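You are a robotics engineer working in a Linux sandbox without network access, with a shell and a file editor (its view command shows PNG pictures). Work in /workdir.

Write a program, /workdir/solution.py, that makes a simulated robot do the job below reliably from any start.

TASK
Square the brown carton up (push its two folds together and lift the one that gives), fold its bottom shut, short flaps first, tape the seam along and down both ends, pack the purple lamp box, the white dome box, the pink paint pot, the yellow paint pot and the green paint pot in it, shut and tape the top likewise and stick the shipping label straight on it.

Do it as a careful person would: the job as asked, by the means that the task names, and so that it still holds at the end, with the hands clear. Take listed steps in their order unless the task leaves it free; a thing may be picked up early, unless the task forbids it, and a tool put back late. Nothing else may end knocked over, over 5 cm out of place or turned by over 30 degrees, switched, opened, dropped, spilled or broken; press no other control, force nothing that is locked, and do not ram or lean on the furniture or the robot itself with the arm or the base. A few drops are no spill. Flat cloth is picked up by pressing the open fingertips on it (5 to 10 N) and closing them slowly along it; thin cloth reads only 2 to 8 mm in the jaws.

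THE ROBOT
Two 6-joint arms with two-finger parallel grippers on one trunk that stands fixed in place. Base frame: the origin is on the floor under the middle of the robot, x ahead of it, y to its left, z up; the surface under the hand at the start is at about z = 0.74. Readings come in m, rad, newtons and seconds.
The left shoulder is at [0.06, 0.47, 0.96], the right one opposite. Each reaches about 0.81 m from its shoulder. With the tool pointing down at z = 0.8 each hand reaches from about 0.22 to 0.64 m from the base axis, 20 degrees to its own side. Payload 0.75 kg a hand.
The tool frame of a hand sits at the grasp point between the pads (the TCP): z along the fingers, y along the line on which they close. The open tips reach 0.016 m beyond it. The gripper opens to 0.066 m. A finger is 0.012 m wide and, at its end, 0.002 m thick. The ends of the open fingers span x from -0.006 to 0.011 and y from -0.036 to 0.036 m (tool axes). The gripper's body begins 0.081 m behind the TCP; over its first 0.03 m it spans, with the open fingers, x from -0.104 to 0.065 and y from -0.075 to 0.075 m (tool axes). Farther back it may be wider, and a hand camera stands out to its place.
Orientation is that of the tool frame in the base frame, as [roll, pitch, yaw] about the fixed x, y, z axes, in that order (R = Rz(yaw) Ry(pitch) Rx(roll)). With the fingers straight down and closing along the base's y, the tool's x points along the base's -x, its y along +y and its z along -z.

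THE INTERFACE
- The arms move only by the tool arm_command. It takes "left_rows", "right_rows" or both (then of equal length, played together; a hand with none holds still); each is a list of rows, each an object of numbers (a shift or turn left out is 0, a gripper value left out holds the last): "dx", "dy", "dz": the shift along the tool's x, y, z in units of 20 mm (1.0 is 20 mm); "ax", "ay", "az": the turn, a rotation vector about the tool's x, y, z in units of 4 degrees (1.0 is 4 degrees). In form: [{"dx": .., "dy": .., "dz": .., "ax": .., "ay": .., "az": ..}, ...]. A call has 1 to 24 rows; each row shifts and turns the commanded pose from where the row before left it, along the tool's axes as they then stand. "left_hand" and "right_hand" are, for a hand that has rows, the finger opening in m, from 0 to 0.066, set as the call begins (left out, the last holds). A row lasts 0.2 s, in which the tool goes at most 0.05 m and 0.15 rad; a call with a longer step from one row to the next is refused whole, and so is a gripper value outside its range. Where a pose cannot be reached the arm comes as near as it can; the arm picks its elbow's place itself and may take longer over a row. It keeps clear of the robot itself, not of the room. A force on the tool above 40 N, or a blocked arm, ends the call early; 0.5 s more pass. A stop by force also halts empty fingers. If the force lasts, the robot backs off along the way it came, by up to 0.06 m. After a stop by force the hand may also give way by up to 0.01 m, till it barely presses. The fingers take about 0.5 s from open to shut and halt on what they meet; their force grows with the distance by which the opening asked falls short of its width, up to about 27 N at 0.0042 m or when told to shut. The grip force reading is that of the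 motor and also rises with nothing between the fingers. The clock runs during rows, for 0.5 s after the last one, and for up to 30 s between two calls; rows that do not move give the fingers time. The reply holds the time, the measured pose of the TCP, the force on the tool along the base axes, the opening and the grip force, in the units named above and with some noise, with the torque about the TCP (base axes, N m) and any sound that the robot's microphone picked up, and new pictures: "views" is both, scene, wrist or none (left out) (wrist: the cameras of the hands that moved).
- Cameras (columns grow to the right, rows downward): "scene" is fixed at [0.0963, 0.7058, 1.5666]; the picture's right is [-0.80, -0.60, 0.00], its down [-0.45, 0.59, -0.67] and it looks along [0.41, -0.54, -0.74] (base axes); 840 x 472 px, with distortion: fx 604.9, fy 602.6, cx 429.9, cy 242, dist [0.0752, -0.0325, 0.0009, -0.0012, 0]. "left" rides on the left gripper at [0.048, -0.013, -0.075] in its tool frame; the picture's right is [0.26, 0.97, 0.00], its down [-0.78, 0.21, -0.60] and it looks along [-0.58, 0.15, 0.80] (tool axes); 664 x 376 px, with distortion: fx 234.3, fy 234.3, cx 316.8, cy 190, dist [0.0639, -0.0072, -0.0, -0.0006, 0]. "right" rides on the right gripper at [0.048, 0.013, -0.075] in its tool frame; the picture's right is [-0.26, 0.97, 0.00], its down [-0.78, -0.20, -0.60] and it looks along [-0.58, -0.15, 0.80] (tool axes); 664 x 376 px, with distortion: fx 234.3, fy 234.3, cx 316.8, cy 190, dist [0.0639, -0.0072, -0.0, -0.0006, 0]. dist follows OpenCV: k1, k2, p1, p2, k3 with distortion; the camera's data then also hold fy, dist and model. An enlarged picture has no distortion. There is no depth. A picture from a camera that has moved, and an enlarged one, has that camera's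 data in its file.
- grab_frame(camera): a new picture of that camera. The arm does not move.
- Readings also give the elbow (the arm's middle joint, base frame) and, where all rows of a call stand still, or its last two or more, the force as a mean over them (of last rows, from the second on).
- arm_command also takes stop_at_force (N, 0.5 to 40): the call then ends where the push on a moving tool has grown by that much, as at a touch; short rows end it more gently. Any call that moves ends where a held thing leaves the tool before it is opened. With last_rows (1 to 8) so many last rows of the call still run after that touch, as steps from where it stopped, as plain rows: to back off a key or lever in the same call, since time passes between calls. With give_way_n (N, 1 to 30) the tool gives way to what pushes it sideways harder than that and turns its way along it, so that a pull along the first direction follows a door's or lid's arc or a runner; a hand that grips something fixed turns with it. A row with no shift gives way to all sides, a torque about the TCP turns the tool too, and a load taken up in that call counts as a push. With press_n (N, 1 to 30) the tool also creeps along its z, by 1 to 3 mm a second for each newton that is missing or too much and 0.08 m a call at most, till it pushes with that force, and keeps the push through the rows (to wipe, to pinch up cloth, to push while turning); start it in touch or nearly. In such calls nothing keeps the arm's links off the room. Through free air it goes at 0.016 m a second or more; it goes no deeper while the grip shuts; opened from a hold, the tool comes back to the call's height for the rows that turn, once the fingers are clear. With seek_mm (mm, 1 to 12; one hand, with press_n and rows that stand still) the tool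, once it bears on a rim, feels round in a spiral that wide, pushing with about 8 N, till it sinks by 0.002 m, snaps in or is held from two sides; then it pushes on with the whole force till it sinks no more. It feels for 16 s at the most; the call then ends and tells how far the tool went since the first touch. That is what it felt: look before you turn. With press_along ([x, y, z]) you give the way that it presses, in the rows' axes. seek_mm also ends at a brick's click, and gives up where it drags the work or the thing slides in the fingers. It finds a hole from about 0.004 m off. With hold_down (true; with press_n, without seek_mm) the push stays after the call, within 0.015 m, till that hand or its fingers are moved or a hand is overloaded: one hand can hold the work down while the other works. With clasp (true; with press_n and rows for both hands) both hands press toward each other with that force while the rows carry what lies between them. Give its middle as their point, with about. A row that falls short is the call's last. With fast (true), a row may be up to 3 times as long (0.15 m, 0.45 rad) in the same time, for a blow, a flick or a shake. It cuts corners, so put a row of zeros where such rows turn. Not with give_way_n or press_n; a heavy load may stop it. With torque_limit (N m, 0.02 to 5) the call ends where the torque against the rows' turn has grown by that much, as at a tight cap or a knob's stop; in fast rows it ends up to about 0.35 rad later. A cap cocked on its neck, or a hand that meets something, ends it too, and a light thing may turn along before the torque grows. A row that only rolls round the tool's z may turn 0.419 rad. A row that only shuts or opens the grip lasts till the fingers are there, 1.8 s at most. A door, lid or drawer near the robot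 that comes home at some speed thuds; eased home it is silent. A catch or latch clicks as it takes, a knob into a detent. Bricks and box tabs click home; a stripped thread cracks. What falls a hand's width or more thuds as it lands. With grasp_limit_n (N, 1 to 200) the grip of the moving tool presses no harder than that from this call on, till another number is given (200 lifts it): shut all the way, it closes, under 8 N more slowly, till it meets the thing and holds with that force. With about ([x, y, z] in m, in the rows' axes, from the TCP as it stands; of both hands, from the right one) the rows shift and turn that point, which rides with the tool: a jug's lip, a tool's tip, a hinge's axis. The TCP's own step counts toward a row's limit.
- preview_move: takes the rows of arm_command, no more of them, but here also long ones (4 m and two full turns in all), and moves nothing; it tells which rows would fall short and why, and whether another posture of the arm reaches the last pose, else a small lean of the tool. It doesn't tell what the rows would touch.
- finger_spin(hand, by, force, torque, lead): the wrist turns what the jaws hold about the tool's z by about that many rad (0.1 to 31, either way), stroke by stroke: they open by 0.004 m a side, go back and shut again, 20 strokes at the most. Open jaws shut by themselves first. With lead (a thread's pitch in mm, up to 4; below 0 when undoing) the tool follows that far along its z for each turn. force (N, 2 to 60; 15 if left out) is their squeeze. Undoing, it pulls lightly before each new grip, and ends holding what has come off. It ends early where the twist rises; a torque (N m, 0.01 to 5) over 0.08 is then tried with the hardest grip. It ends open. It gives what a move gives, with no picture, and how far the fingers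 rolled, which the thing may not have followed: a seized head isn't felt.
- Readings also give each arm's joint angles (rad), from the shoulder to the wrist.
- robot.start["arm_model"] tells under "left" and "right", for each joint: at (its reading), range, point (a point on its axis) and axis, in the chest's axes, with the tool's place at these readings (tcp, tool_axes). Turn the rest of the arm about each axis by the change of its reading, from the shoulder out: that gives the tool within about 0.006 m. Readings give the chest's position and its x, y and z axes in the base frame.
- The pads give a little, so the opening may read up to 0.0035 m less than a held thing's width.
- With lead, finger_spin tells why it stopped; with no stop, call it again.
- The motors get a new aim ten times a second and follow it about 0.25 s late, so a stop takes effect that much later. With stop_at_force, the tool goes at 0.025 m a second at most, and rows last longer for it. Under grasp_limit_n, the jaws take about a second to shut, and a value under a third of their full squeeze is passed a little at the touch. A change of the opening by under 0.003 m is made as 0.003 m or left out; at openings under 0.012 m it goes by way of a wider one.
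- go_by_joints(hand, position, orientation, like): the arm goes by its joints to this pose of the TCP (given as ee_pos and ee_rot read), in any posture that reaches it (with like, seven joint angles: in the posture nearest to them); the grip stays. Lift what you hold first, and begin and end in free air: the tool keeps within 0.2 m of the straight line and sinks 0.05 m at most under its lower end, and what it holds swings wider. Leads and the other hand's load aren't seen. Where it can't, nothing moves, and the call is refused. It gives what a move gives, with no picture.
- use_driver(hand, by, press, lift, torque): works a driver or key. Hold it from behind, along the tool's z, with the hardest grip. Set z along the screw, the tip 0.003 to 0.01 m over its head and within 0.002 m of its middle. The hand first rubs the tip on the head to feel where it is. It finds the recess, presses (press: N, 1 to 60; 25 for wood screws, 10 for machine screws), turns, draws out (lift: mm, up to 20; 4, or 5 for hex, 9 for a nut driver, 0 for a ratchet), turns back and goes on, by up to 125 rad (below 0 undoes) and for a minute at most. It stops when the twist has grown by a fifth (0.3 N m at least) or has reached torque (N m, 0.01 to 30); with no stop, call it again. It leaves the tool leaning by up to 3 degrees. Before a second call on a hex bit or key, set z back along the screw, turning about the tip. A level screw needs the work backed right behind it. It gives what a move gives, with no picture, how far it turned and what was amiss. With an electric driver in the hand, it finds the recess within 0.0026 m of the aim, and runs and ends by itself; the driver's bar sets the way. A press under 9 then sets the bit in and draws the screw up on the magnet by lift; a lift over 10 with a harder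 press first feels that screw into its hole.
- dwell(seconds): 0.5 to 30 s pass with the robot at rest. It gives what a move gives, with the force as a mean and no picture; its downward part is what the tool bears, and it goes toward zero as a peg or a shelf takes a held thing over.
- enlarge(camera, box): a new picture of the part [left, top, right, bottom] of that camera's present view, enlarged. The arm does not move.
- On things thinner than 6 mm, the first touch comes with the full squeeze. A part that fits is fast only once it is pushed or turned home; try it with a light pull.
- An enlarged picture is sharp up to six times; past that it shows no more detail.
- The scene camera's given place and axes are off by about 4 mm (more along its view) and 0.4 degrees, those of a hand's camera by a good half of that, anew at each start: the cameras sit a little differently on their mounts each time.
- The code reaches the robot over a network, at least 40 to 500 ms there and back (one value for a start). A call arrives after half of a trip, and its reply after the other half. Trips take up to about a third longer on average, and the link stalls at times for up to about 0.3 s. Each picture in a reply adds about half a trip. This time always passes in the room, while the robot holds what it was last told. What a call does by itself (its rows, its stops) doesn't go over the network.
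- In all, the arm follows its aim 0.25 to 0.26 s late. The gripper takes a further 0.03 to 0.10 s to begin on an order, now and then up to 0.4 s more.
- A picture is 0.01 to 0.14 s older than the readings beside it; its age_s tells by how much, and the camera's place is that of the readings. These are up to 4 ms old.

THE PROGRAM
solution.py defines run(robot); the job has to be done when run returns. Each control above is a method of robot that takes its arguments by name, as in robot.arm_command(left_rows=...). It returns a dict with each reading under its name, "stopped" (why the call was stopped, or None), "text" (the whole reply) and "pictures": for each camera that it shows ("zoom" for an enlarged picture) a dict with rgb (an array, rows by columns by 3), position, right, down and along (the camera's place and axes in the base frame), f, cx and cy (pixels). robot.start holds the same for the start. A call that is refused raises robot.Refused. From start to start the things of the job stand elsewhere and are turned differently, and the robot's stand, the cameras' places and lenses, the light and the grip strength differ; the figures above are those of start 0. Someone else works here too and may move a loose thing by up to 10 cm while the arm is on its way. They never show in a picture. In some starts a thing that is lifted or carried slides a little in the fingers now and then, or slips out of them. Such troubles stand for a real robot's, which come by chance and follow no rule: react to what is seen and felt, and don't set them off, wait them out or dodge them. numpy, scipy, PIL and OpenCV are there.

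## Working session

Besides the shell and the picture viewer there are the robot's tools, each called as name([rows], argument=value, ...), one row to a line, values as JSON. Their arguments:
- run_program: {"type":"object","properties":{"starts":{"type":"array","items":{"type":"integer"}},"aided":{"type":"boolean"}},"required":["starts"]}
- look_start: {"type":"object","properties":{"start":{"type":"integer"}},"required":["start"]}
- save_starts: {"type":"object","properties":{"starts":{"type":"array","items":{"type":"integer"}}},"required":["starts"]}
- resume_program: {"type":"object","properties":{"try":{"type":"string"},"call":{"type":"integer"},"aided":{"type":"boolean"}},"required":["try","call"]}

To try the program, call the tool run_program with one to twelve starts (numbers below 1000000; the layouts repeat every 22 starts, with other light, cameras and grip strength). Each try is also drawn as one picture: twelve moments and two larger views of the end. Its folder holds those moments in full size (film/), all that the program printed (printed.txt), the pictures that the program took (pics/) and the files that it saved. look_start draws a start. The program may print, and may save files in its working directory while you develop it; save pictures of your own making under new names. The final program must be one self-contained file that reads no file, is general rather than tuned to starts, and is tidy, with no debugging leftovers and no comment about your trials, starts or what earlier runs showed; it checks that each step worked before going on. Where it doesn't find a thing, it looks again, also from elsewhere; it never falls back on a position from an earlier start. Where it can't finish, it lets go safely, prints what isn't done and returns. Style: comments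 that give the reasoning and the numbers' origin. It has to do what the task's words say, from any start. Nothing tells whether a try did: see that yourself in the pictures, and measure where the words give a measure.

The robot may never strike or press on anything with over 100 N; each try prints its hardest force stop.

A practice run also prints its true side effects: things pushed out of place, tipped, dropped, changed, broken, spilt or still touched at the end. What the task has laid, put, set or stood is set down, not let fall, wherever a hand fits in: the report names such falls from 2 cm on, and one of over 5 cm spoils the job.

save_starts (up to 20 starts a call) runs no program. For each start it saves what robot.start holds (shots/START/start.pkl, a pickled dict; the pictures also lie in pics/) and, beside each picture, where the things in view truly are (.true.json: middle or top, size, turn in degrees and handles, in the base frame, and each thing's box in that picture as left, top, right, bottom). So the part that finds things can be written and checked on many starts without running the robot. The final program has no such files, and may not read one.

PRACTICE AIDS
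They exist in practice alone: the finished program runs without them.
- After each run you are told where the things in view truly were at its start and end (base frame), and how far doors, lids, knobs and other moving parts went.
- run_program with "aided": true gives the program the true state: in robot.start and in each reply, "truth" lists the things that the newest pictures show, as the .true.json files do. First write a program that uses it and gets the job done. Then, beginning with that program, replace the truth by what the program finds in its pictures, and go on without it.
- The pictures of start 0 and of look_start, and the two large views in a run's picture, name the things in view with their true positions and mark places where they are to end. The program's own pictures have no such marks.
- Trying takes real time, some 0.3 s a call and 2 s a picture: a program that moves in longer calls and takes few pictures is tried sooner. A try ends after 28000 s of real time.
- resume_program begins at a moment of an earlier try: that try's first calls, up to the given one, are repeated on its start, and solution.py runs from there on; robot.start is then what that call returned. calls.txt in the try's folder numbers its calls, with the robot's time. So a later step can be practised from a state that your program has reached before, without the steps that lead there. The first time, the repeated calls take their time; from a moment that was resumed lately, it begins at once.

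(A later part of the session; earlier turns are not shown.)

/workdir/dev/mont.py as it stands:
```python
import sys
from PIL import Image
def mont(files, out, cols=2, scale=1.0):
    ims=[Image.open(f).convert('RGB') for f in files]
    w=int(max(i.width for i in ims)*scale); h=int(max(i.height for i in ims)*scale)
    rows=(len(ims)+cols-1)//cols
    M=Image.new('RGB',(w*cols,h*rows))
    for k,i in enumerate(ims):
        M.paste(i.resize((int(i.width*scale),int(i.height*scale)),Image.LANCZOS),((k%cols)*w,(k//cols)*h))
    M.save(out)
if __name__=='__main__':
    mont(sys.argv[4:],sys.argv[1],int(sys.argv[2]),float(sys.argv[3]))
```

View /workdir/v/m1.png

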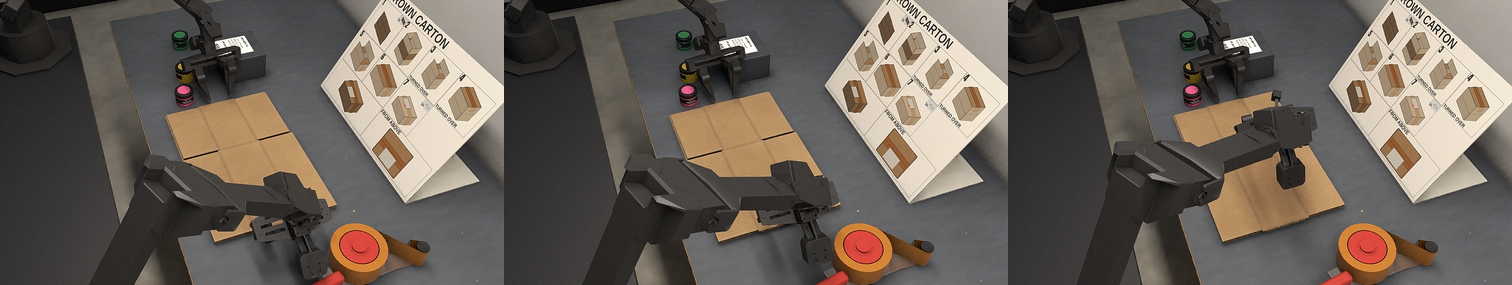

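```bash
cd /workdir; ls -la . src dev st; cat src/a_core.py src/b_rig.py
```

```text
.:
total 44
drwxr-xr-x 10 agent agent 4096 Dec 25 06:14 .
drwxr-xr-x 22 root  root  4096 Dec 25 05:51 ..
drwxr-xr-x  3 agent agent 4096 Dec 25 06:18 dev
drwxr-xr-x  2 agent agent 4096 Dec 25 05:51 pics
drwxr-xr-x 12 agent agent 4096 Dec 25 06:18 runs
drwxr-xr-x 22 agent agent 4096 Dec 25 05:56 shots
-rw-r--r--  1 agent agent  907 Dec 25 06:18 solution.py
drwxr-xr-x  2 agent agent 4096 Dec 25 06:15 src
drwxr-xr-x  2 agent agent 4096 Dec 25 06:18 st
drwxr-xr-x  3 agent agent 4096 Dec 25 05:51 start0
drwxr-xr-x  2 agent agent 4096 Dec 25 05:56 v

dev:
total 52
drwxr-xr-x  3 agent agent 4096 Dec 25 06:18 .
drwxr-xr-x 10 agent agent 4096 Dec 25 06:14 ..
drwxr-xr-x  2 agent agent 4096 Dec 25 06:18 __pycache__
-rw-r--r--  1 agent agent 3680 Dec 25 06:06 an1.py
-rw-r--r--  1 agent agent 3365 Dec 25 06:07 an2.py
-rw-r--r--  1 agent agent  521 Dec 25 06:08 an3.py
-rw-r--r--  1 agent agent 1270 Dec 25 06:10 an4.py
-rw-r--r--  1 agent agent 3492 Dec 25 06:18 dv.py
-rwxr-xr-x  1 agent agent  307 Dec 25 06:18 last.sh
-rw-r--r--  1 agent agent 3229 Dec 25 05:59 lib0.py
-rw-r--r--  1 agent agent  534 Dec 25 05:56 mont.py
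-rw-r--r--  1 agent agent 4753 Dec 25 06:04 mot.py

src:
total 44
drwxr-xr-x  2 agent agent 4096 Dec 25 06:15 .
drwxr-xr-x 10 agent agent 4096 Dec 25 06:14 ..
-rw-r--r--  1 agent agent 8076 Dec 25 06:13 a_core.py
-rw-r--r--  1 agent agent 9591 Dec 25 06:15 b_rig.py
-rw-r--r--  1 agent agent 4203 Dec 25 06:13 c_carton.py
-rw-r--r--  1 agent agent 6880 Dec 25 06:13 d_calib.py

st:
total 1200
drwxr-xr-x  2 agent agent    4096 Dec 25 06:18 .
drwxr-xr-x 10 agent agent    4096 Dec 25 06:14 ..
-rw-r--r--  1 agent agent   11429 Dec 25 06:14 cal.pkl
-rw-r--r--  1 agent agent 1204710 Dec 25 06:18 sq.pkl
import numpy as np
import cv2
from scipy.ndimage import gaussian_filter, map_coordinates
from scipy.optimize import least_squares
from scipy.spatial.transform import Rotation

X, Y, Z = np.eye(3)
TABLE = 0.74                      # height of the table top, from the job's description
HANDS = ("left", "right")


class Trouble(Exception):
    """A step did not work and could not be put right."""


# ---------------------------------------------------------------- geometry

def vec(*v):
    return np.array(v, float)


def unit(v):
    v = np.asarray(v, float)
    return v / np.linalg.norm(v)


def turn(axis, degrees):
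    return Rotation.from_rotvec(unit(axis) * np.radians(degrees)).as_matrix()


def rotvec(R):
    return Rotation.from_matrix(R).as_rotvec()


def from_rotvec(v):
    return Rotation.from_rotvec(v).as_matrix()


def rot_z(a):
    c, s = np.cos(a), np.sin(a)
    return np.array([[c, -s, 0], [s, c, 0], [0, 0, 1]])


def rot_y(a):
    c, s = np.cos(a), np.sin(a)
    return np.array([[c, 0, s], [0, 1, 0], [-s, 0, c]])


def axes_zy(z, y):
    """Tool axes with the fingers along z, closing as nearly along y as that allows."""
    z = unit(z)
    y = unit(np.asarray(y, float) - z * np.dot(y, z))
    return np.c_[np.cross(y, z), y, z]


def axes_zx(z, x):
    z = unit(z)
    x = unit(np.asarray(x, float) - z * np.dot(x, z))
    return np.c_[x, np.cross(z, x), z]


class Pose:
    """A rigid frame. pose * other chains frames; pose(points) maps points out of it."""

    def __init__(self, p=(0, 0, 0), R=None):
        self.p = np.array(p, float)
        self.R = np.eye(3) if R is None else np.array(R, float)

    def __mul__(self, other):
        return Pose(self.p + self.R @ other.p, self.R @ other.R)

    def __call__(self, points):
        return np.asarray(points, float) @ self.R.T + self.p

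    def inv(self):
        return Pose(-self.R.T @ self.p, self.R.T)

    def shifted(self, d):
        return Pose(self.p + np.asarray(d, float), self.R)

    def turned(self, axis, degrees, about=None):
        Q = turn(axis, degrees)
        c = self.p if about is None else np.asarray(about, float)
        return Pose(c + Q @ (self.p - c), Q @ self.R)

    def toward(self, other, t):
        return Pose(self.p + (other.p - self.p) * t,
                    self.R @ from_rotvec(rotvec(self.R.T @ other.R) * t))

    def gap(self, other):
        """Distance (m) and angle (degrees) to another pose."""
        return (np.linalg.norm(other.p - self.p),
                np.degrees(np.linalg.norm(rotvec(self.R.T @ other.R))))


# -------------------------------------------------------------- kinematics
# Link lengths and joint ranges are those of robot.start["arm_model"] with all joints at zero.
# The third of its seven joints is fixed, so six are kept here.

SHOULDER = {"left": vec(0.06, 0.47, 0.96), "right": vec(0.06, -0.47, 0.96)}
SENSE = {"left": -1, "right": 1}          # the left arm's waist and rolls count the other way
UPPER_ARM, FOREARM, WRIST_TO_TCP = vec(0.0595, 0, 0.3), 0.3, 0.1998
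JOINT_MIN = vec(-3.054, -1.815, 0.035, -3.054, -1.833, -3.054)
JOINT_MAX = vec(3.054, 1.222, 3.107, 3.054, 2.199, 3.054)


def chain(hand, q):
    """The tool's pose, the joints' axes and a point on each."""
    s, shoulder = SENSE[hand], SHOULDER[hand]
    waist = rot_z(s * q[0])
    upper = waist @ rot_y(q[1])
    elbow = shoulder + upper @ UPPER_ARM
    fore = upper @ rot_y(q[2])
    wrist = elbow + fore[:, 2] * FOREARM
    rolled = fore @ rot_z(s * q[3])
    R = rolled @ rot_y(q[4]) @ rot_z(s * q[5])
    axes = np.array([s * Z, waist[:, 1], waist[:, 1], s * fore[:, 2], rolled[:, 1], s * R[:, 2]])
    points = np.array([shoulder, shoulder, elbow, wrist, wrist, wrist])
    return Pose(wrist + R[:, 2] * WRIST_TO_TCP, R), axes, points


def forward(hand, q):
    return chain(hand, q)[0]


def postures(hand, pose):
    """The two elbow-up joint sets (wrist bent one way or the other) for a pose; none if too far."""
    s = SENSE[hand]
    w = pose.p - pose.R[:, 2] * WRIST_TO_TCP - SHOULDER[hand]
    upper, kink = np.linalg.norm(UPPER_ARM), np.arctan2(UPPER_ARM[0], UPPER_ARM[2])
    c = (w @ w - upper ** 2 - FOREARM ** 2) / (2 * upper * FOREARM)
    if abs(c) > 1:
        return []
    bend, waist = np.arccos(c), np.arctan2(w[1], w[0])
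    lean = (np.arctan2(np.hypot(w[0], w[1]), w[2])
            - np.arctan2(FOREARM * np.sin(bend), upper + FOREARM * np.cos(bend)))
    M = (rot_z(waist) @ rot_y(lean + bend)).T @ pose.R
    return [vec(s * waist, lean - kink, bend + kink,
                s * np.arctan2(k * M[1, 2], k * M[0, 2]), k * np.arccos(np.clip(M[2, 2], -1, 1)),
                s * np.arctan2(k * M[2, 1], -k * M[2, 0])) for k in (1, -1)]


def nearest_posture(hand, pose, q):
    found = postures(hand, pose)
    return min(found, key=lambda other: np.abs(other - q).sum()) if found else None


def gravity_torque(hand, q):
    """Weight's torque on each joint, with rough link masses for an arm of this size."""
    pose, axes, points = chain(hand, q)
    shoulder, elbow, wrist = points[1], points[2], points[3]
    masses = ((1, 0.79, shoulder + (elbow - shoulder) * 0.68), (2, 0.73, elbow + (wrist - elbow) * 0.62),
              (4, 0.67, wrist + pose.R[:, 2] * 0.082))
    torque = np.zeros(6)
    for last, mass, at in masses:
        arm = np.cross(at - points[:last + 1], -9.81 * mass * Z)
        torque[:last + 1] += (axes[:last + 1] * arm).sum(1)
    return torque


# ----------------------------------------------------------------- cameras

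class View:
    """A picture with the place and lens of its camera."""

    def __init__(self, picture, pose=None):
        self.picture = picture
        self.rgb = np.asarray(picture["rgb"])
        self.given = Pose(picture["position"], Rotation.from_matrix(
            np.c_[picture["right"], picture["down"], picture["along"]]).as_matrix())
        self.pose = pose or self.given
        self.focal = vec(picture["f"], picture.get("fy", picture["f"]))
        self.centre = vec(picture["cx"], picture["cy"])
        self.dist = np.array(picture.get("dist", np.zeros(5)), float)
        self.size = vec(self.rgb.shape[1], self.rgb.shape[0])

    def project(self, points, pose=None):
        """Pixels of points; those behind the camera or far outside its field land off the picture."""
        pose = pose or self.pose
        v = (np.atleast_2d(points) - pose.p) @ pose.R
        depth = np.maximum(v[:, 2], 1e-6)
        x, y = np.clip(v[:, 0] / depth, -2, 2), np.clip(v[:, 1] / depth, -2, 2)
        k1, k2, p1, p2, k3 = self.dist
        r2 = np.minimum(x * x + y * y, 4.0)
        g = 1 + r2 * (k1 + r2 * (k2 + r2 * k3))
        uv = np.c_[x * g + 2 * p1 * x * y + p2 * (r2 + 2 * x * x),
                   y * g + p1 * (r2 + 2 * y * y) + 2 * p2 * x * y] * self.focal + self.centre
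        uv[v[:, 2] < 0.005] = -1000
        return uv

    def rays(self, pixels):
        K = np.array([[self.focal[0], 0, self.centre[0]], [0, self.focal[1], self.centre[1]], [0, 0, 1]])
        flat = cv2.undistortPoints(np.asarray(pixels, float).reshape(-1, 1, 2), K, self.dist).reshape(-1, 2)
        d = np.c_[flat, np.ones(len(flat))] @ self.pose.R.T
        return d / np.linalg.norm(d, axis=1, keepdims=True)

    def at_height(self, pixels, z):
        d = self.rays(pixels)
        return self.pose.p + d * ((z - self.pose.p[2]) / d[:, 2])[:, None]

    def inside(self, uv, border=0):
        return ((uv >= border) & (uv <= self.size - 1 - border)).all(-1)

    def sample(self, image, uv):
        return map_coordinates(image, [uv[..., 1], uv[..., 0]], order=1, cval=np.nan)

    def plan(self, image, z, x_range, y_range, cell):
        """The image laid out on the level plane z: rows run along x, columns along y."""
        xs, ys = np.arange(*x_range, cell), np.arange(*y_range, cell)
        grid = np.stack(np.meshgrid(xs, ys, [z], indexing="ij"), -1).reshape(-1, 3)
        uv = self.project(grid).reshape(len(xs), len(ys), 2).astype(np.float32)
        return cv2.remap(image, uv[..., 0], uv[..., 1], cv2.INTER_LINEAR), self.inside(uv)


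# ------------------------------------------------------------------ motion

# A moving joint trails its aim by its friction, and sags under its load; both were measured from
# the readings of slow moves (degrees, and degrees per N m of weight's torque).
FRICTION = np.radians(vec(0.20, 0.65, 0.35, 0.20, 0.27, 0.20))
FRICTION_BY_LOAD = np.radians(vec(0, 0.075, 0.03, 0, 0, 0))
SAG = np.radians(vec(0, 0.21, 0.07, 0.3, 0.3, 0))
OPEN = 0.066


class Arm:
    """One arm. Poses and joint angles here are the true ones: the readings plus `offset`."""

    def __init__(self, hand):
        self.hand = hand
        self.offset = np.zeros(6)     # true joint angles less their readings
        self.mount = Pose()           # the hand camera's true place, in its given frame
        self.q = None                 # joint angles last aimed at
        self.drive = np.zeros(6)      # which way each joint was last driven, from -1 to 1
        self.trim = np.zeros(6)       # further lead, learnt from the readings while settling
        self.sent = None              # the pose that the robot holds as its command
        self.width = OPEN

    @property
    def aim(self):
        return forward(self.hand, self.q)

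    def slack(self, q):
        """How far (rad) the joints are from their stops; a straight elbow counts as a stop."""
        read = q - self.offset
        return min(np.min(read - JOINT_MIN), np.min(JOINT_MAX - read), read[2] - 0.25)

    def solve(self, pose, near=None):
        q = nearest_posture(self.hand, pose, self.q if near is None else near)
        if q is None or self.slack(q) < 0.02:
            raise Trouble(f"the {self.hand} hand cannot reach {np.round(pose.p, 3)}")
        return q

    def command(self, q):
        """The pose to command so that the arm comes to the joint angles q."""
        # A joint's lead swings over within a tenth of a degree of travel the other way.
        self.drive = np.clip(self.drive + (q - self.q) / np.radians(0.1), -1, 1)
        self.q = q
        load = gravity_torque(self.hand, q)
        lead = self.drive * (FRICTION + FRICTION_BY_LOAD * np.abs(load)) - SAG * load + self.trim
        read = np.clip(q - self.offset + lead, JOINT_MIN + 0.005, JOINT_MAX - 0.005)
        read[2] = max(read[2], 0.21)
        return forward(self.hand, read)

    def row(self, q):
        """The row of arm_command that leads on to q (its units are 20 mm and 4 degrees)."""
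        target = self.command(q)
        step, self.sent = self.sent.inv() * target, target
        values = np.r_[step.p / 0.02, np.degrees(rotvec(step.R)) / 4]
        return dict(zip(("dx", "dy", "dz", "ax", "ay", "az"), map(float, values)))


class Rig:
    """Both arms and the cameras, with the errors of their readings taken out."""

    def __init__(self, robot):
        self.robot = robot
        self.arms = {hand: Arm(hand) for hand in HANDS}
        self.left, self.right = self.arms["left"], self.arms["right"]
        self.scene_fix = Pose()       # the scene camera's true place, in its given frame
        self.reply = robot.start
        for arm in self.arms.values():
            arm.q = self.joints(arm.hand)
            arm.width = self.reply[arm.hand + "_width"]

    def call(self, name, **arguments):
        reply = getattr(self.robot, name)(**arguments)
        if "left_ee_pos" in reply:
            self.reply = reply
        return reply

    def read_joints(self, hand):
        pose = Pose(self.reply[hand + "_ee_pos"],
                    Rotation.from_euler("xyz", self.reply[hand + "_ee_rot"]).as_matrix())
        return np.array(self.reply[hand + "_joint angles"], float)[[0, 1, 3, 4, 5, 6]]

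    def joints(self, hand):
        return self.read_joints(hand) + self.arms[hand].offset

    def at(self, hand):
        """Where the tool truly is."""
        return forward(hand, self.joints(hand))

    def opening(self, hand):
        return self.reply[hand + "_width"]

    def jump(self, hand, q):
        """Go by joints. This also makes the robot's command known exactly, which rows never do."""
        arm = self.arms[hand]
        target = arm.command(q)
        like = np.insert(q - arm.offset, 2, 0.0)
        self.call("go_by_joints", hand=hand, position=target.p.tolist(), like=like.tolist(),
                  orientation=Rotation.from_matrix(target.R).as_euler("xyz").tolist())
        arm.sent = target

    def play(self, tracks, widths=None, **options):
        """Run lists of joint angles, one entry to a row of 0.2 s, for one hand or both."""
        count = len(next(iter(tracks.values())))
        size = int(np.ceil(count / np.ceil(count / 24)))
        for first in range(0, count, size):
            arguments = dict(options)
            for hand, track in tracks.items():
                arm = self.arms[hand]
                arguments[hand + "_rows"] = [arm.row(q) for q in track[first:first + size]]
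                if widths and widths.get(hand) is not None:
                    arm.width = arguments[hand + "_hand"] = float(widths[hand])
            if first + size < count:
                arguments.pop("views", None)
            reply = self.call("arm_command", **arguments)
            if reply["stopped"]:
                self.after_stop(tracks, reply)
        return reply

    def after_stop(self, hands, reply):
        for hand in hands:
            arm = self.arms[hand]
            arm.q, arm.sent = self.joints(hand), forward(hand, self.read_joints(hand))
        raise Trouble(f"a move was stopped ({reply['stopped']})")

    def move(self, left=None, right=None, speed=0.15, spin=35, hold=0, widths=None, by_joints=False, **options):
        """Take the hands through poses, in step with each other, easing in and out.

        speed is in m/s and spin in degrees/s. Between poses the tool goes straight, or with
        by_joints the joints do; then joint angles may be given in place of poses."""
        ways = {hand: way if isinstance(way, list) else [way]
                for hand, way in zip(HANDS, (left, right)) if way is not None}
        legs = max([len(way) for way in ways.values()], default=1)
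        for hand in widths or {}:
            ways.setdefault(hand, [self.arms[hand].q])
        fine = {hand: self.trace(hand, way + way[-1:] * (legs - len(way)), by_joints) for hand, way in ways.items()}
        # The time for each fine step is set by whichever hand, or joint, needs longest for it.
        steps = np.full(len(next(iter(fine.values()))) - 1, 1e-6)
        for hand, track in fine.items():
            poses = [forward(hand, q) for q in track]
            gaps = np.array([a.gap(b) for a, b in zip(poses, poses[1:])])
            swing = np.degrees(np.abs(np.diff(track, axis=0)).max(1))
            steps = np.max([steps, gaps[:, 0] / speed, gaps[:, 1] / spin, swing / (1.5 * spin)], axis=0)
        clock = np.r_[0, np.cumsum(steps)]
        rows = int(np.ceil(clock[-1] / 0.2 + 1.2))
        pace = np.ones(rows)
        pace[[0, -1]] = 0.4           # an abrupt start or stop makes the soft joints overshoot
        times = np.r_[np.cumsum(pace) / pace.sum(), np.ones(hold)] * clock[-1]
        tracks = {hand: list(np.array([np.interp(times, clock, joint) for joint in track.T]).T)
                  for hand, track in fine.items()}
        return self.play(tracks, widths, **options)

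    def trace(self, hand, way, by_joints, pieces=16):
        """Joint angles in fine steps along a way, from the present aim on."""
        arm = self.arms[hand]
        track = [arm.q]
        for goal in way:
            begin = track[-1]
            shares = np.arange(1, pieces + 1) / pieces
            if by_joints or not isinstance(goal, Pose):
                end = arm.solve(goal, begin) if isinstance(goal, Pose) else goal
                track += [begin + (end - begin) * t for t in shares]
                continue
            for t in shares:
                track.append(arm.solve(forward(hand, begin).toward(goal, t), track[-1]))
                if np.abs(track[-1] - track[-2]).max() > 1.2:
                    raise Trouble(f"the {hand} wrist would have to flip on its way")
        return np.array(track)

    def grip(self, hand, width, **options):
        self.play({hand: [self.arms[hand].q] * 3}, {hand: width}, **options)
        return self.opening(hand)

    def hand_view(self, hand, picture):
        """A hand camera's picture with the camera's true place."""
        view = View(picture)
        view.hand, view.read, view.opening = hand, self.read_joints(hand), self.opening(hand)
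        view.in_tool = forward(hand, view.read).inv() * view.given
        arm = self.arms[hand]
        view.pose = forward(hand, view.read + arm.offset) * view.in_tool * arm.mount
        return view

    def look(self, camera, around=None):
        """A new picture; with points `around`, one enlarged to just hold them."""
        if around is None:
            picture = self.call("grab_frame", camera=camera)["pictures"][camera]
        else:
            whole = self.view_of(camera, self.robot.start["pictures"][camera])
            uv = whole.project(around)
            low, high = np.maximum(uv.min(0), 0), np.minimum(uv.max(0), whole.size - 1)
            picture = self.call("enlarge", camera=camera, box=[int(v) for v in (*low, *high)])["pictures"]["zoom"]
        return self.view_of(camera, picture)

    def view_of(self, camera, picture):
        if camera != "scene":
            return self.hand_view(camera, picture)
        view = View(picture)
        view.hand, view.pose = None, view.given * self.scene_fix
        return view
```

```bash
cd /workdir; cat src/c_carton.py src/d_calib.py dev/dv.py dev/last.sh solution.py
```

```text
# ------------------------------------------------------- the carton's shape
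# Measured on enlarged pictures of the flat carton. Its frame sits in the middle of the inner face
# of the "front" wall, the long one that lies on the table at first: x runs along that wall to the
# left, y across the tube to the "back" wall, z from the bottom flaps to the top flaps.

LONG, WIDE, BOARD = 0.24, 0.17, 0.0035
HALF_LONG_WALL, HALF_SHORT_WALL, FLAP, SLOT = 0.0505, 0.047, 0.0855, 0.003
FLAT = 2.0                        # degrees that the flat carton stands open
WALLS = ("front", "left", "back", "right")
LYING = np.c_[Y, Z, X]            # the frame's axes as the carton lies at first, turned straight


class Slab:
    """A box: its frame and half sizes."""

    def __init__(self, pose, half, name=""):
        self.pose, self.half, self.name = pose, np.array(half, float), name

    def corners(self):
        return self.pose(np.array([[i, j, k] for i in (-1, 1) for j in (-1, 1) for k in (-1, 1)]) * self.half)

    def crossed(self, eye, points, grow=0.0):
        """Whether the sight lines from the eye to the points pass through the box."""
        o = (eye - self.pose.p) @ self.pose.R
        d = (points - eye) @ self.pose.R
        d = np.where(np.abs(d) < 1e-9, 1e-9, d)
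        a, b = (-self.half - grow - o) / d, (self.half + grow - o) / d
        enter, leave = np.minimum(a, b).max(1), np.maximum(a, b).min(1)
        return (enter < leave) & (enter < 1) & (leave > 0)

    def distance(self, points):
        return np.linalg.norm(np.maximum(np.abs((points - self.pose.p) @ self.pose.R) - self.half, 0), axis=1)


class Carton:
    """The carton's place, how far it stands open, and how far each flap is folded in (degrees)."""

    def __init__(self, pose, opened=FLAT, flaps=None):
        self.pose, self.opened = pose, opened
        self.flaps = {(wall, end): 0.0 for wall in WALLS for end in (-1, 1)}
        self.flaps.update(flaps or {})

    def wall(self, name):
        """A wall's frame (x along it, y inward, z up the tube), half length and half height."""
        a = np.radians(self.opened)
        side = vec(-np.cos(a), np.sin(a), 0)
        start, along, length = {
            "front": (-X * LONG / 2, X, LONG), "left": (X * LONG / 2, side, WIDE),
            "back": (X * LONG / 2 + side * WIDE, -X, LONG), "right": (-X * LONG / 2 + side * WIDE, -side, WIDE)}[name]
        inward = np.cross(Z, along)
        frame = Pose(start + along * length / 2 - inward * BOARD / 2, np.c_[along, inward, Z])
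        return self.pose * frame, length / 2, HALF_LONG_WALL if length == LONG else HALF_SHORT_WALL

    def flap(self, name, end):
        """A flap's frame on its crease (z out along the flap, y inward) and half its length."""
        frame, half, height = self.wall(name)
        tilt = turn(X, -self.flaps[name, end])
        return frame * Pose(Z * end * height, tilt if end > 0 else turn(Y, 180) @ tilt), half - SLOT

    def slabs(self):
        found = []
        for name in WALLS:
            frame, half, height = self.wall(name)
            found.append(Slab(frame, (half, BOARD / 2, height), (name, 0)))
            for end in (-1, 1):
                frame, half = self.flap(name, end)
                found.append(Slab(frame * Pose(Z * FLAP / 2), (half, BOARD / 2, FLAP / 2), (name, end)))
        return found


def flat_carton(x, y, yaw):
    """The flat carton with the middle of its outline at x, y."""
    R = rot_z(yaw) @ LYING
    return Carton(Pose(vec(x, y, TABLE + BOARD) + R[:, 0] * WIDE / 2, R))


# ------------------------------------------------------------------ colours

def brownness(rgb):
    """Near 1 on card in any light, near 0 or below on the grey table and the black robot."""
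    c = np.asarray(rgb, np.float32)
    r, g, b = c[..., 0], c[..., 1], c[..., 2]
    # Card reads about (170, 130, 85): half its red is missing in blue, and green lies midway.
    tint = (r - b) / (r + 20)
    return tint / 0.42


def card_mask(rgb):
    c = np.asarray(rgb, np.float32)
    r, g, b = c[..., 0], c[..., 1], c[..., 2]
    share = (g - b) / np.maximum(r - b, 1)
    return (brownness(rgb) > 0.5) & (share > 0.3) & (share < 0.8) & (r > 45)


# --------------------------------------------------------- self-calibration
# The joints read up to 7 degrees off, which puts a fingertip 25 mm from where it is believed. The
# errors are constant through a run, so they can be found from a few pictures of a known shape:
# the flat carton's outline.

def flat_outline():
    """Points round the flat carton's upper face, and the outward direction at each, in its frame."""
    points, outward = [], []
    slabs = {slab.name: slab for slab in Carton(Pose()).slabs()}
    for (wall, end), slab in slabs.items():
        if wall not in ("back", "left"):
            continue
        hx, hy, hz = slab.half
        fold = 1 if wall == "back" else -1            # which end of this wall is a fold of the outline
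        edges = [((fold * hx, -hy, 0.004 - hz), (fold * hx, -hy, hz - 0.004), fold * X)] if end == 0 else [
            ((fold * end * hx, -hy, 0.004 - hz), (fold * end * hx, -hy, hz - 0.004), fold * end * X),
            ((0.004 - hx, -hy, hz), (hx - 0.004, -hy, hz), Z)]
        for a, b, out in edges:
            count = int(np.linalg.norm(np.subtract(a, b)) / 0.006)
            points += list(slab.pose(np.linspace(a, b, count)))
            outward += [slab.pose.R @ out] * count
    return np.array(points), np.array(outward)


def find_flat_carton(view):
    """Slide a rectangle of the flat carton's size over a plan of the card-coloured pixels."""
    cell, x_range, y_range = 0.005, (0.1, 0.8), (-0.5, 0.5)
    plan, _ = view.plan(card_mask(view.rgb).astype(np.float32), TABLE + 0.012, x_range, y_range, cell)
    offsets = np.arange(-54, 55) * cell
    u, v = np.meshgrid(offsets, offsets, indexing="ij")
    best = (-1, 0, 0, 0)
    for yaw in np.radians(np.arange(-60, 61, 3)):
        along, across = np.abs(v * np.cos(yaw) - u * np.sin(yaw)), np.abs(u * np.cos(yaw) + v * np.sin(yaw))
        inner = (along < 0.205) & (across < 0.135)
        rim = (along < 0.225) & (across < 0.155) & ~inner
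        score = cv2.filter2D(plan, -1, ((inner - 1.5 * rim) / inner.sum()).astype(np.float32), borderType=cv2.BORDER_CONSTANT)
        i, j = np.unravel_index(score.argmax(), score.shape)
        best = max(best, (score[i, j], x_range[0] + i * cell, y_range[0] + j * cell, yaw))
    return np.array(best[1:]) if best[0] > 0.55 else None


def edge_normals(view, points, outward, along):
    uv = view.project(points)
    t = view.project(points + along * 1e-3) - uv
    n = np.c_[t[:, 1], -t[:, 0]] / np.maximum(np.linalg.norm(t, axis=1), 1e-9)[:, None]
    return uv, n * np.sign(((view.project(points + outward * 1e-3) - uv) * n).sum(1))[:, None]


def match_outline(view, points, outward, reach):
    """Look across the outline, up to `reach` pixels, for where the lit card ends."""
    if not hasattr(view, "red"):
        view.red = gaussian_filter(view.rgb[..., 0].astype(np.float32), 0.6)
        view.brown = gaussian_filter(brownness(view.rgb), 0.7)
    uv, n = edge_normals(view, points, outward, np.cross(outward, Z))
    s = np.arange(-reach - 4, reach + 4.01, 0.25 if reach < 10 else 0.5)
    k = int(round(1 / (s[1] - s[0])))
    line = uv[:, None] + s[None, :, None] * n[:, None]
    red, brown = view.sample(view.red, line), view.sample(view.brown, line)
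    middle = slice(4 * k, -4 * k)
    drop = np.nan_to_num((red[:, 3 * k:-5 * k] - red[:, 5 * k:-3 * k]) / (red[:, 2 * k:-6 * k] + 10))
    beyond_red, beyond = red[:, 8 * k:], brown[:, 8 * k:]
    # Card inside and no card outside; and not black outside either, which would be a finger.
    drop[~((brown[:, 2 * k:-6 * k] > 0.6) & (beyond < 0.45) & (beyond_red > 0.24 * red[:, 2 * k:-6 * k]))] = 0
    best = drop.argmax(1)
    good = (drop.max(1) > 0.12) & ~hidden_by_fingers(view, uv)
    return good, uv + s[middle][best][:, None] * n, n


def hidden_by_fingers(view, uv):
    return np.zeros(len(uv), bool)


def calibration_postures(rig, hand, middle):
    """Postures that show the carton to the hand's camera, with the wrist bent and rolled differently."""
    side = -SENSE[hand]
    found = []
    for x, y, z, roll in ((0.30, 0.20, 1.08, 0), (0.50, 0.22, 1.02, 40), (0.48, 0.30, 0.93, -10),
                          (0.40, 0.14, 1.00, -50), (0.30, 0.16, 0.94, 20), (0.30, 0.32, 1.00, 70)):
        p = vec(x, side * y + 0.5 * middle[1], z)
        sight = unit(middle - p)
        # The fingers leave the picture clear about 20 degrees off their own direction.
        R = turn(sight, side * roll) @ axes_zx(sight, SHOULDER[hand] * [1, 1, 0] - p * [1, 1, 0] - Z * 0.2) @ turn(Y, 20)
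        q = (postures(hand, Pose(p, R)) or [None])[0]
        if q is not None and rig.arms[hand].slack(q) > 0.1 and q[4] > 0.15:
            found.append(q)
    return found


def fit_errors(rig, views, place):
    """Fit joint offsets, camera mounts and the carton's place to the outline in all the views."""
    points, outward = flat_outline()
    # How far each unknown is expected to be off: from the job's description, joints from experience.
    spread = np.r_[np.tile(np.r_[np.radians([2, 0.7, 0.7, 4, 2, 4]), [0.002] * 3, [0.004] * 3], 2),
                   [0.004, 0.004, 0.007], [0.007] * 3, [0.05, 0.05, 0.3]]

    def unpack(x):
        x = x * spread
        for i, hand in enumerate(HANDS):
            part = x[12 * i:12 * i + 12]
            rig.arms[hand].offset, rig.arms[hand].mount = part[:6], Pose(part[6:9], from_rotvec(part[9:]))
        rig.scene_fix = Pose(x[24:27], from_rotvec(x[27:30]))
        for view in views:
            arm = rig.arms.get(view.hand)
            view.pose = (forward(view.hand, view.read + arm.offset) * view.in_tool * arm.mount if arm
                         else view.given * rig.scene_fix)
        return flat_carton(*(place + x[30:]))

    x = np.zeros(len(spread))
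    for reach in (45, 30, 18, 10, 5, 3, 3):
        carton = unpack(x)
        matches = [match_outline(view, carton.pose(points), outward @ carton.pose.R.T, reach if view.hand else min(reach, 14) + 2)
                   for view in views]

        def misses(x):
            world = unpack(x).pose(points)
            # Neighbouring points err alike, so each counts as if it were 3 pixels uncertain.
            return np.concatenate([((view.project(world[good]) - found[good]) * n[good]).sum(1) / 3
                                   for view, (good, found, n) in zip(views, matches)])

        scale = max(reach / 15, 0.25)
        for _ in range(2):
            weight = 1 / np.sqrt(1 + (misses(x) / scale) ** 2) / max(1, reach / 8)
            x = least_squares(lambda x: np.r_[misses(x) * weight, x], x, method="lm", max_nfev=120).x
    carton = unpack(x)
    world = carton.pose(points)
    shares = [np.sum(np.abs(((view.project(world) - found) * n).sum(1)[good]) < 1.2) / len(points)
              for view, (good, found, n) in zip(views, matches)]
    return carton, shares, np.median(np.abs(misses(x))) * 3
# development helpers: loads the source parts into one namespace
import glob, os, pickle, builtins, time, json
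for _f in sorted(glob.glob('/workdir/src/*.py')): exec(compile(open(_f).read(),_f,'exec'))
np.set_printoptions(precision=4,suppress=True,linewidth=200)
def log(*a):
    with open('log.txt','a') as f: builtins.print(*a,file=f)
SHORT={'brown carton':'C'}
class DevRig(Rig):
    T={}
    def __init__(s,robot,state=None):
        s.T={}; s.n=0; s.track=[]
        for t in robot.start.get('truth') or []: s.T[t['name']]=t
        if state:
            st=pickle.load(open(state,'rb')); s.__dict__.update(st); s.robot=robot
        else: Rig.__init__(s,robot)
    def call(s,name,**a):
        r=Rig.call(s,name,**a); s.n+=1
        for t in r.get('truth') or []: t['n']=s.n; s.T[t['name']]=t
        if 'left_ee_pos' in r:
            extra=[l for l in r['text'].split('\n') if not l.startswith(('left_','right_','clock','chest','left joints','right joints'))]
            if extra or r['stopped']: log('   call',s.n,r['stopped'],extra)
        return r
    def save(s,name):
        d={k:v for k,v in s.__dict__.items() if k!='robot'}; d['reply']={k:v for k,v in s.reply.items() if k!='pictures'}
        os.makedirs('/workdir/st',exist_ok=True)
        pickle.dump(d,open(f'/workdir/st/{name}.pkl','wb')); pickle.dump(d,open(f'{name}.pkl','wb')); log('SAVED',name,'after call',s.n,os.getcwd()); builtins.print('SAVED',name,s.n)
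    def rep(s,tag='',hands=HANDS):
        o=f"[{tag}] n={s.n} t={s.reply['clock']}"
        for h in hands:
            p=s.at(h); a=s.arms[h].aim
            o+=f"\n   {h[0]} p={np.round(p.p,3)} e={np.round((p.p-a.p)*1000).astype(int)} a={np.round(np.degrees(rotvec(p.R@a.R.T)),1)} F={np.round(s.reply[h+'_force']).astype(int)} w={s.reply[h+'_width']} q={np.round(s.joints(h),2)}"
        log(o)
    def car(s,tag=''):
        o=f'   CARTON {tag} n={s.n}:'
        t=s.T.get('brown carton')
        if t: o+=f"{'' if t.get('n')==s.n else ' (old)'} c={t['centre']} yaw={t['yaw']} tilt={t['tilt']}"
        for n,t in sorted(s.T.items(),key=lambda kv:kv[0].split()[-2:][::-1]+[kv[0]]):
            if 'now' in t and t.get('n')==s.n:
                w=n.split()[2:]; o+=f" {w[0][0].upper()}{w[1][0]}={t['now']:.0f}"
        log(o)
def loadview(path):
    c=json.load(open(path.replace('.png','.json'))); c['rgb']=cv2.imread(path)[:,:,::-1].copy(); return c
def show(ims,cols=2,scale=1.0,out='/workdir/v/m1.png'):
    h=max(i.shape[0] for i in ims); w=max(i.shape[1] for i in ims); rows=(len(ims)+cols-1)//cols
    M=np.zeros((h*rows,w*cols,3),np.uint8)
    for k,i in enumerate(ims): M[k//cols*h:k//cols*h+i.shape[0],k%cols*w:k%cols*w+i.shape[1]]=i
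    cv2.imwrite(out,cv2.resize(M,None,fx=scale,fy=scale,interpolation=cv2.INTER_AREA)[:,:,::-1])
def dots(im,uv,col=(0,255,0),r=1):
    for p in uv:
        if np.all(np.abs(p)<3000): cv2.circle(im,(int(round(p[0]*4)),int(round(p[1]*4))),int(r*4),col,-1,cv2.LINE_AA,2)
    return im
def tipped(p,R,tip=(0.004,0,0.016)): return Pose(np.array(p,float)-R@np.array(tip,float),R)
def snap(g,c=(0.47,0.03,0.83),r=(0.2,0.27,0.12)):
    if not hasattr(g,'sv'): g.sv=View(loadview(sorted(glob.glob('pics/000_scene.png') or glob.glob('/workdir/runs/008_start11/pics/000_scene.png'))[0]))
    uv=g.sv.project(Slab(Pose(c),r).corners()); lo=np.maximum(uv.min(0),0); hi=np.minimum(uv.max(0),g.sv.size-1)
    return g.view_of('scene',g.call('enlarge',camera='scene',box=[int(x) for x in (*lo,*hi)])['pictures']['zoom'])
#!/bin/bash
# usage: last.sh [cols] [scale]  : shows the log and a montage of the newest run
cd /workdir; R=$(ls -d runs/* | tail -1); echo $R $(date +%T); cat $R/log.txt | cut -c1-${W:-170}
F=$(ls $R/pics/*.png 2>/dev/null | grep -v /000_); [ -n "$F" ] && python3 dev/mont.py v/m1.png ${1:-3} ${2:-0.6} $F
import sys; sys.path.insert(0,'/workdir/dev')
from dv import *
def run(robot):
    g=DevRig(robot,'/workdir/st/cal.pkl'); x=0.481; y0=-0.003
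    RL=axes_zy(turn(X,-25)@-Z,-X); RR=axes_zy(turn(X,25)@-Z,X)
    log(RL[:,0],RR[:,0])
    L=lambda y,z: tipped([x,y+y0,z],RL,(0.010,0,0.016)); R=lambda y,z,Q=RR: tipped([x,y+y0,z],Q,(0.010,0,0.016))
    g.move(L(0.215,0.85),R(-0.22,0.85),by_joints=True,widths={'left':0.05,'right':0.05}); g.rep()
    g.move(L(0.215,0.745),R(-0.22,0.747),speed=0.08); g.rep()
    g.move(L(0.203,0.745),R(-0.192,0.747),speed=0.03); g.rep('in'); g.car(); snap(g)
    for a in (6,12,25,45,70,90):
        t=np.radians(a); p=vec(-0.035-0.17*np.cos(t),0.7435+0.17*np.sin(t)); d=unit(vec(0.205,0.7435)-p)
        p=p+d*0.012-0.004*vec(np.sin(t),np.cos(t))
        g.move(right=R(*p,turn(X,a*0.3)@RR),speed=0.04); g.rep(f'a{a}'); g.car()
        if a in (25,90): snap(g)
    g.save('sq')
```

```bash
cd /workdir; ls runs runs/010* runs/010*/* shots/11 shots/11/* v | head -120; cat runs/010*/log.txt | cut -c1-200
```

```text
runs/010_start11/calls.txt
runs/010_start11/film.png
runs/010_start11/log.txt
runs/010_start11/printed.txt
runs/010_start11/solution.py
runs/010_start11/sq.pkl
shots/11/start.pkl

runs:
002_start11
003_start11
004_start11
005_start11
006_start12
006_start5
007_start3
008_start11
009_start11
010_start11

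runs/010_start11:
calls.txt
film
film.png
log.txt
pics
printed.txt
solution.py
sq.pkl

runs/010_start11/film:
00_50s.png
01_50s.png
02_58s.png
03_58s.png
04_65s.png
05_65s.png
06_71s.png
07_71s.png
08_77s.png
09_77s.png
10_77s.png
11_77s.png

runs/010_start11/pics:
033_zoom.json
033_zoom.png
038_zoom.json
038_zoom.png
044_zoom.json
044_zoom.png

shots/11:
pics
start.pkl

shots/11/pics:
000_left.json
000_left.png
000_left.true.json
000_right.json
000_right.png
000_right.true.json
000_scene.json
000_scene.png
000_scene.true.json

v:
m1.png
m2.png
[ 0.     -0.9063  0.4226] [-0.      0.9063  0.4226]
[] n=20 t=58.2
   l p=[0.481 0.228 0.861] e=[0 0 0] a=[-0.1  0.2 -0.3] F=[-4  3  1] w=0.05 q=[0.36 0.49 1.62 0.52 0.94 1.63]
   r p=[ 0.48  -0.238  0.862] e=[-1  1  2] a=[ 0.1 -0.1  0.3] F=[-4 -2  0] w=0.05 q=[0.34 0.47 1.65 0.52 0.94 1.61]
[] n=21 t=60.7
   l p=[0.486 0.227 0.77 ] e=[ 5 -1 15] a=[-0.4 -0.5  1.6] F=[-16   6  24] w=0.05 q=[0.36 0.67 1.66 0.63 0.73 1.49]
   r p=[ 0.479 -0.239  0.759] e=[-2  0  1] a=[-0.1  0.2  0.1] F=[-3 -2  2] w=0.05 q=[0.34 0.68 1.69 0.64 0.73 1.43]
[in] n=22 t=62.7
   l p=[0.491 0.226 0.771] e=[10 10 15] a=[-0.4  0.   4. ] F=[-19  15  25] w=0.0497 q=[0.36 0.68 1.64 0.63 0.73 1.54]
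   r p=[ 0.481 -0.211  0.758] e=[0 0 1] a=[-0.  -0.1  0.2] F=[-5 -3  2] w=0.05 q=[0.39 0.71 1.63 0.63 0.72 1.5 ]
   CARTON  n=22: c=[0.479, 0.095, 0.742] yaw=-89.0 tilt=0 Lb=0 Rb=-0 Lt=0 Rt=-0 Bw=178 Lw=2 Rw=2
[a6] n=24 t=64.5
   l p=[0.491 0.226 0.77 ] e=[10 10 14] a=[-0.1  0.   4.1] F=[-18  16  25] w=0.0497 q=[0.36 0.68 1.64 0.62 0.73 1.55]
   r p=[ 0.481 -0.213  0.767] e=[ 0 -1  0] a=[-0.3  0.1  0.2] F=[ 6  2 -4] w=0.05 q=[0.38 0.69 1.64 0.66 0.74 1.47]
   CARTON  n=24: c=[0.479, 0.096, 0.742] yaw=-89.0 tilt=0 Lb=0 Rb=-0 Lt=0 Rt=-0 Bw=178 Lw=2 Rw=2
[a12] n=25 t=66.1
   l p=[0.492 0.226 0.769] e=[11 10 14] a=[-0.1  0.   4.3] F=[-18  15  25] w=0.0497 q=[0.36 0.68 1.64 0.62 0.72 1.55]
   r p=[ 0.48  -0.21   0.782] e=[-1 -1 -1] a=[-0.1 -0.1  0.3] F=[ 7  3 -3] w=0.05 q=[0.37 0.66 1.66 0.7  0.76 1.44]
   CARTON  n=25: c=[0.479, 0.096, 0.742] yaw=-89.0 tilt=0 Lb=0 Rb=-0 Lt=0 Rt=-0 Bw=178 Lw=2 Rw=2
[a25] n=26 t=68.1
   l p=[0.492 0.226 0.769] e=[11 10 14] a=[-0.   0.   4.4] F=[-17  15  24] w=0.05 q=[0.36 0.68 1.64 0.62 0.72 1.56]
   r p=[ 0.479 -0.2    0.815] e=[-2 -1 -3] a=[-0.2  0.4  0.3] F=[-1 -1 -3] w=0.05 q=[0.37 0.6  1.65 0.75 0.83 1.43]
   CARTON  n=26: c=[0.479, 0.096, 0.742] yaw=-89.0 tilt=0 Lb=0 Rb=-0 Lt=0 Rt=-0 Bw=178 Lw=2 Rw=2
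[a45] n=28 t=71.1
   l p=[0.493 0.225 0.77 ] e=[12  9 15] a=[-0.1 -0.1  4.4] F=[-16  13  24] w=0.05 q=[0.36 0.68 1.64 0.62 0.72 1.56]
   r p=[ 0.48  -0.166  0.863] e=[-1  1  0] a=[-0.   0.3  0.1] F=[ 1  0 -3] w=0.05 q=[0.4  0.55 1.6  0.83 0.89 1.46]
   CARTON  n=28: c=[0.479, 0.096, 0.742] yaw=-89.0 tilt=0 Lb=0 Rb=-0 Ft=0 Lt=0 Bw=178 Lw=2 Rw=2
[a70] n=29 t=73.9
   l p=[0.492 0.225 0.769] e=[11  9 14] a=[-0.   0.1  4.5] F=[-17  14  24] w=0.05 q=[0.36 0.68 1.64 0.62 0.72 1.56]
   r p=[ 0.48  -0.107  0.9  ] e=[-1  0  0] a=[-0.1  0.2  0.4] F=[-6 -4  0] w=0.05 q=[0.48 0.56 1.5  0.95 0.91 1.5 ]
   CARTON  n=29: c=[0.479, 0.096, 0.742] yaw=-89.0 tilt=0 Fb=0 Lb=0 Ft=0 Lt=0 Bw=178 Lw=2 Rw=2
[a90] n=30 t=76.5
   l p=[0.492 0.225 0.769] e=[11  9 14] a=[-0.   0.1  4.6] F=[-16  15  24] w=0.05 q=[0.36 0.68 1.64 0.62 0.72 1.56]
   r p=[ 0.481 -0.052  0.909] e=[ 0 -1  0] a=[-0.3  0.   0.1] F=[-5 -4  1] w=0.05 q=[0.55 0.64 1.39 1.06 0.87 1.5 ]
   CARTON  n=30: c=[0.479, 0.096, 0.742] yaw=-89.0 tilt=0 Fb=0 Lb=0 Ft=0 Lt=0 Bw=178 Lw=2 Rw=2
SAVED sq after call 31 /workdir/runs/010_start11
```

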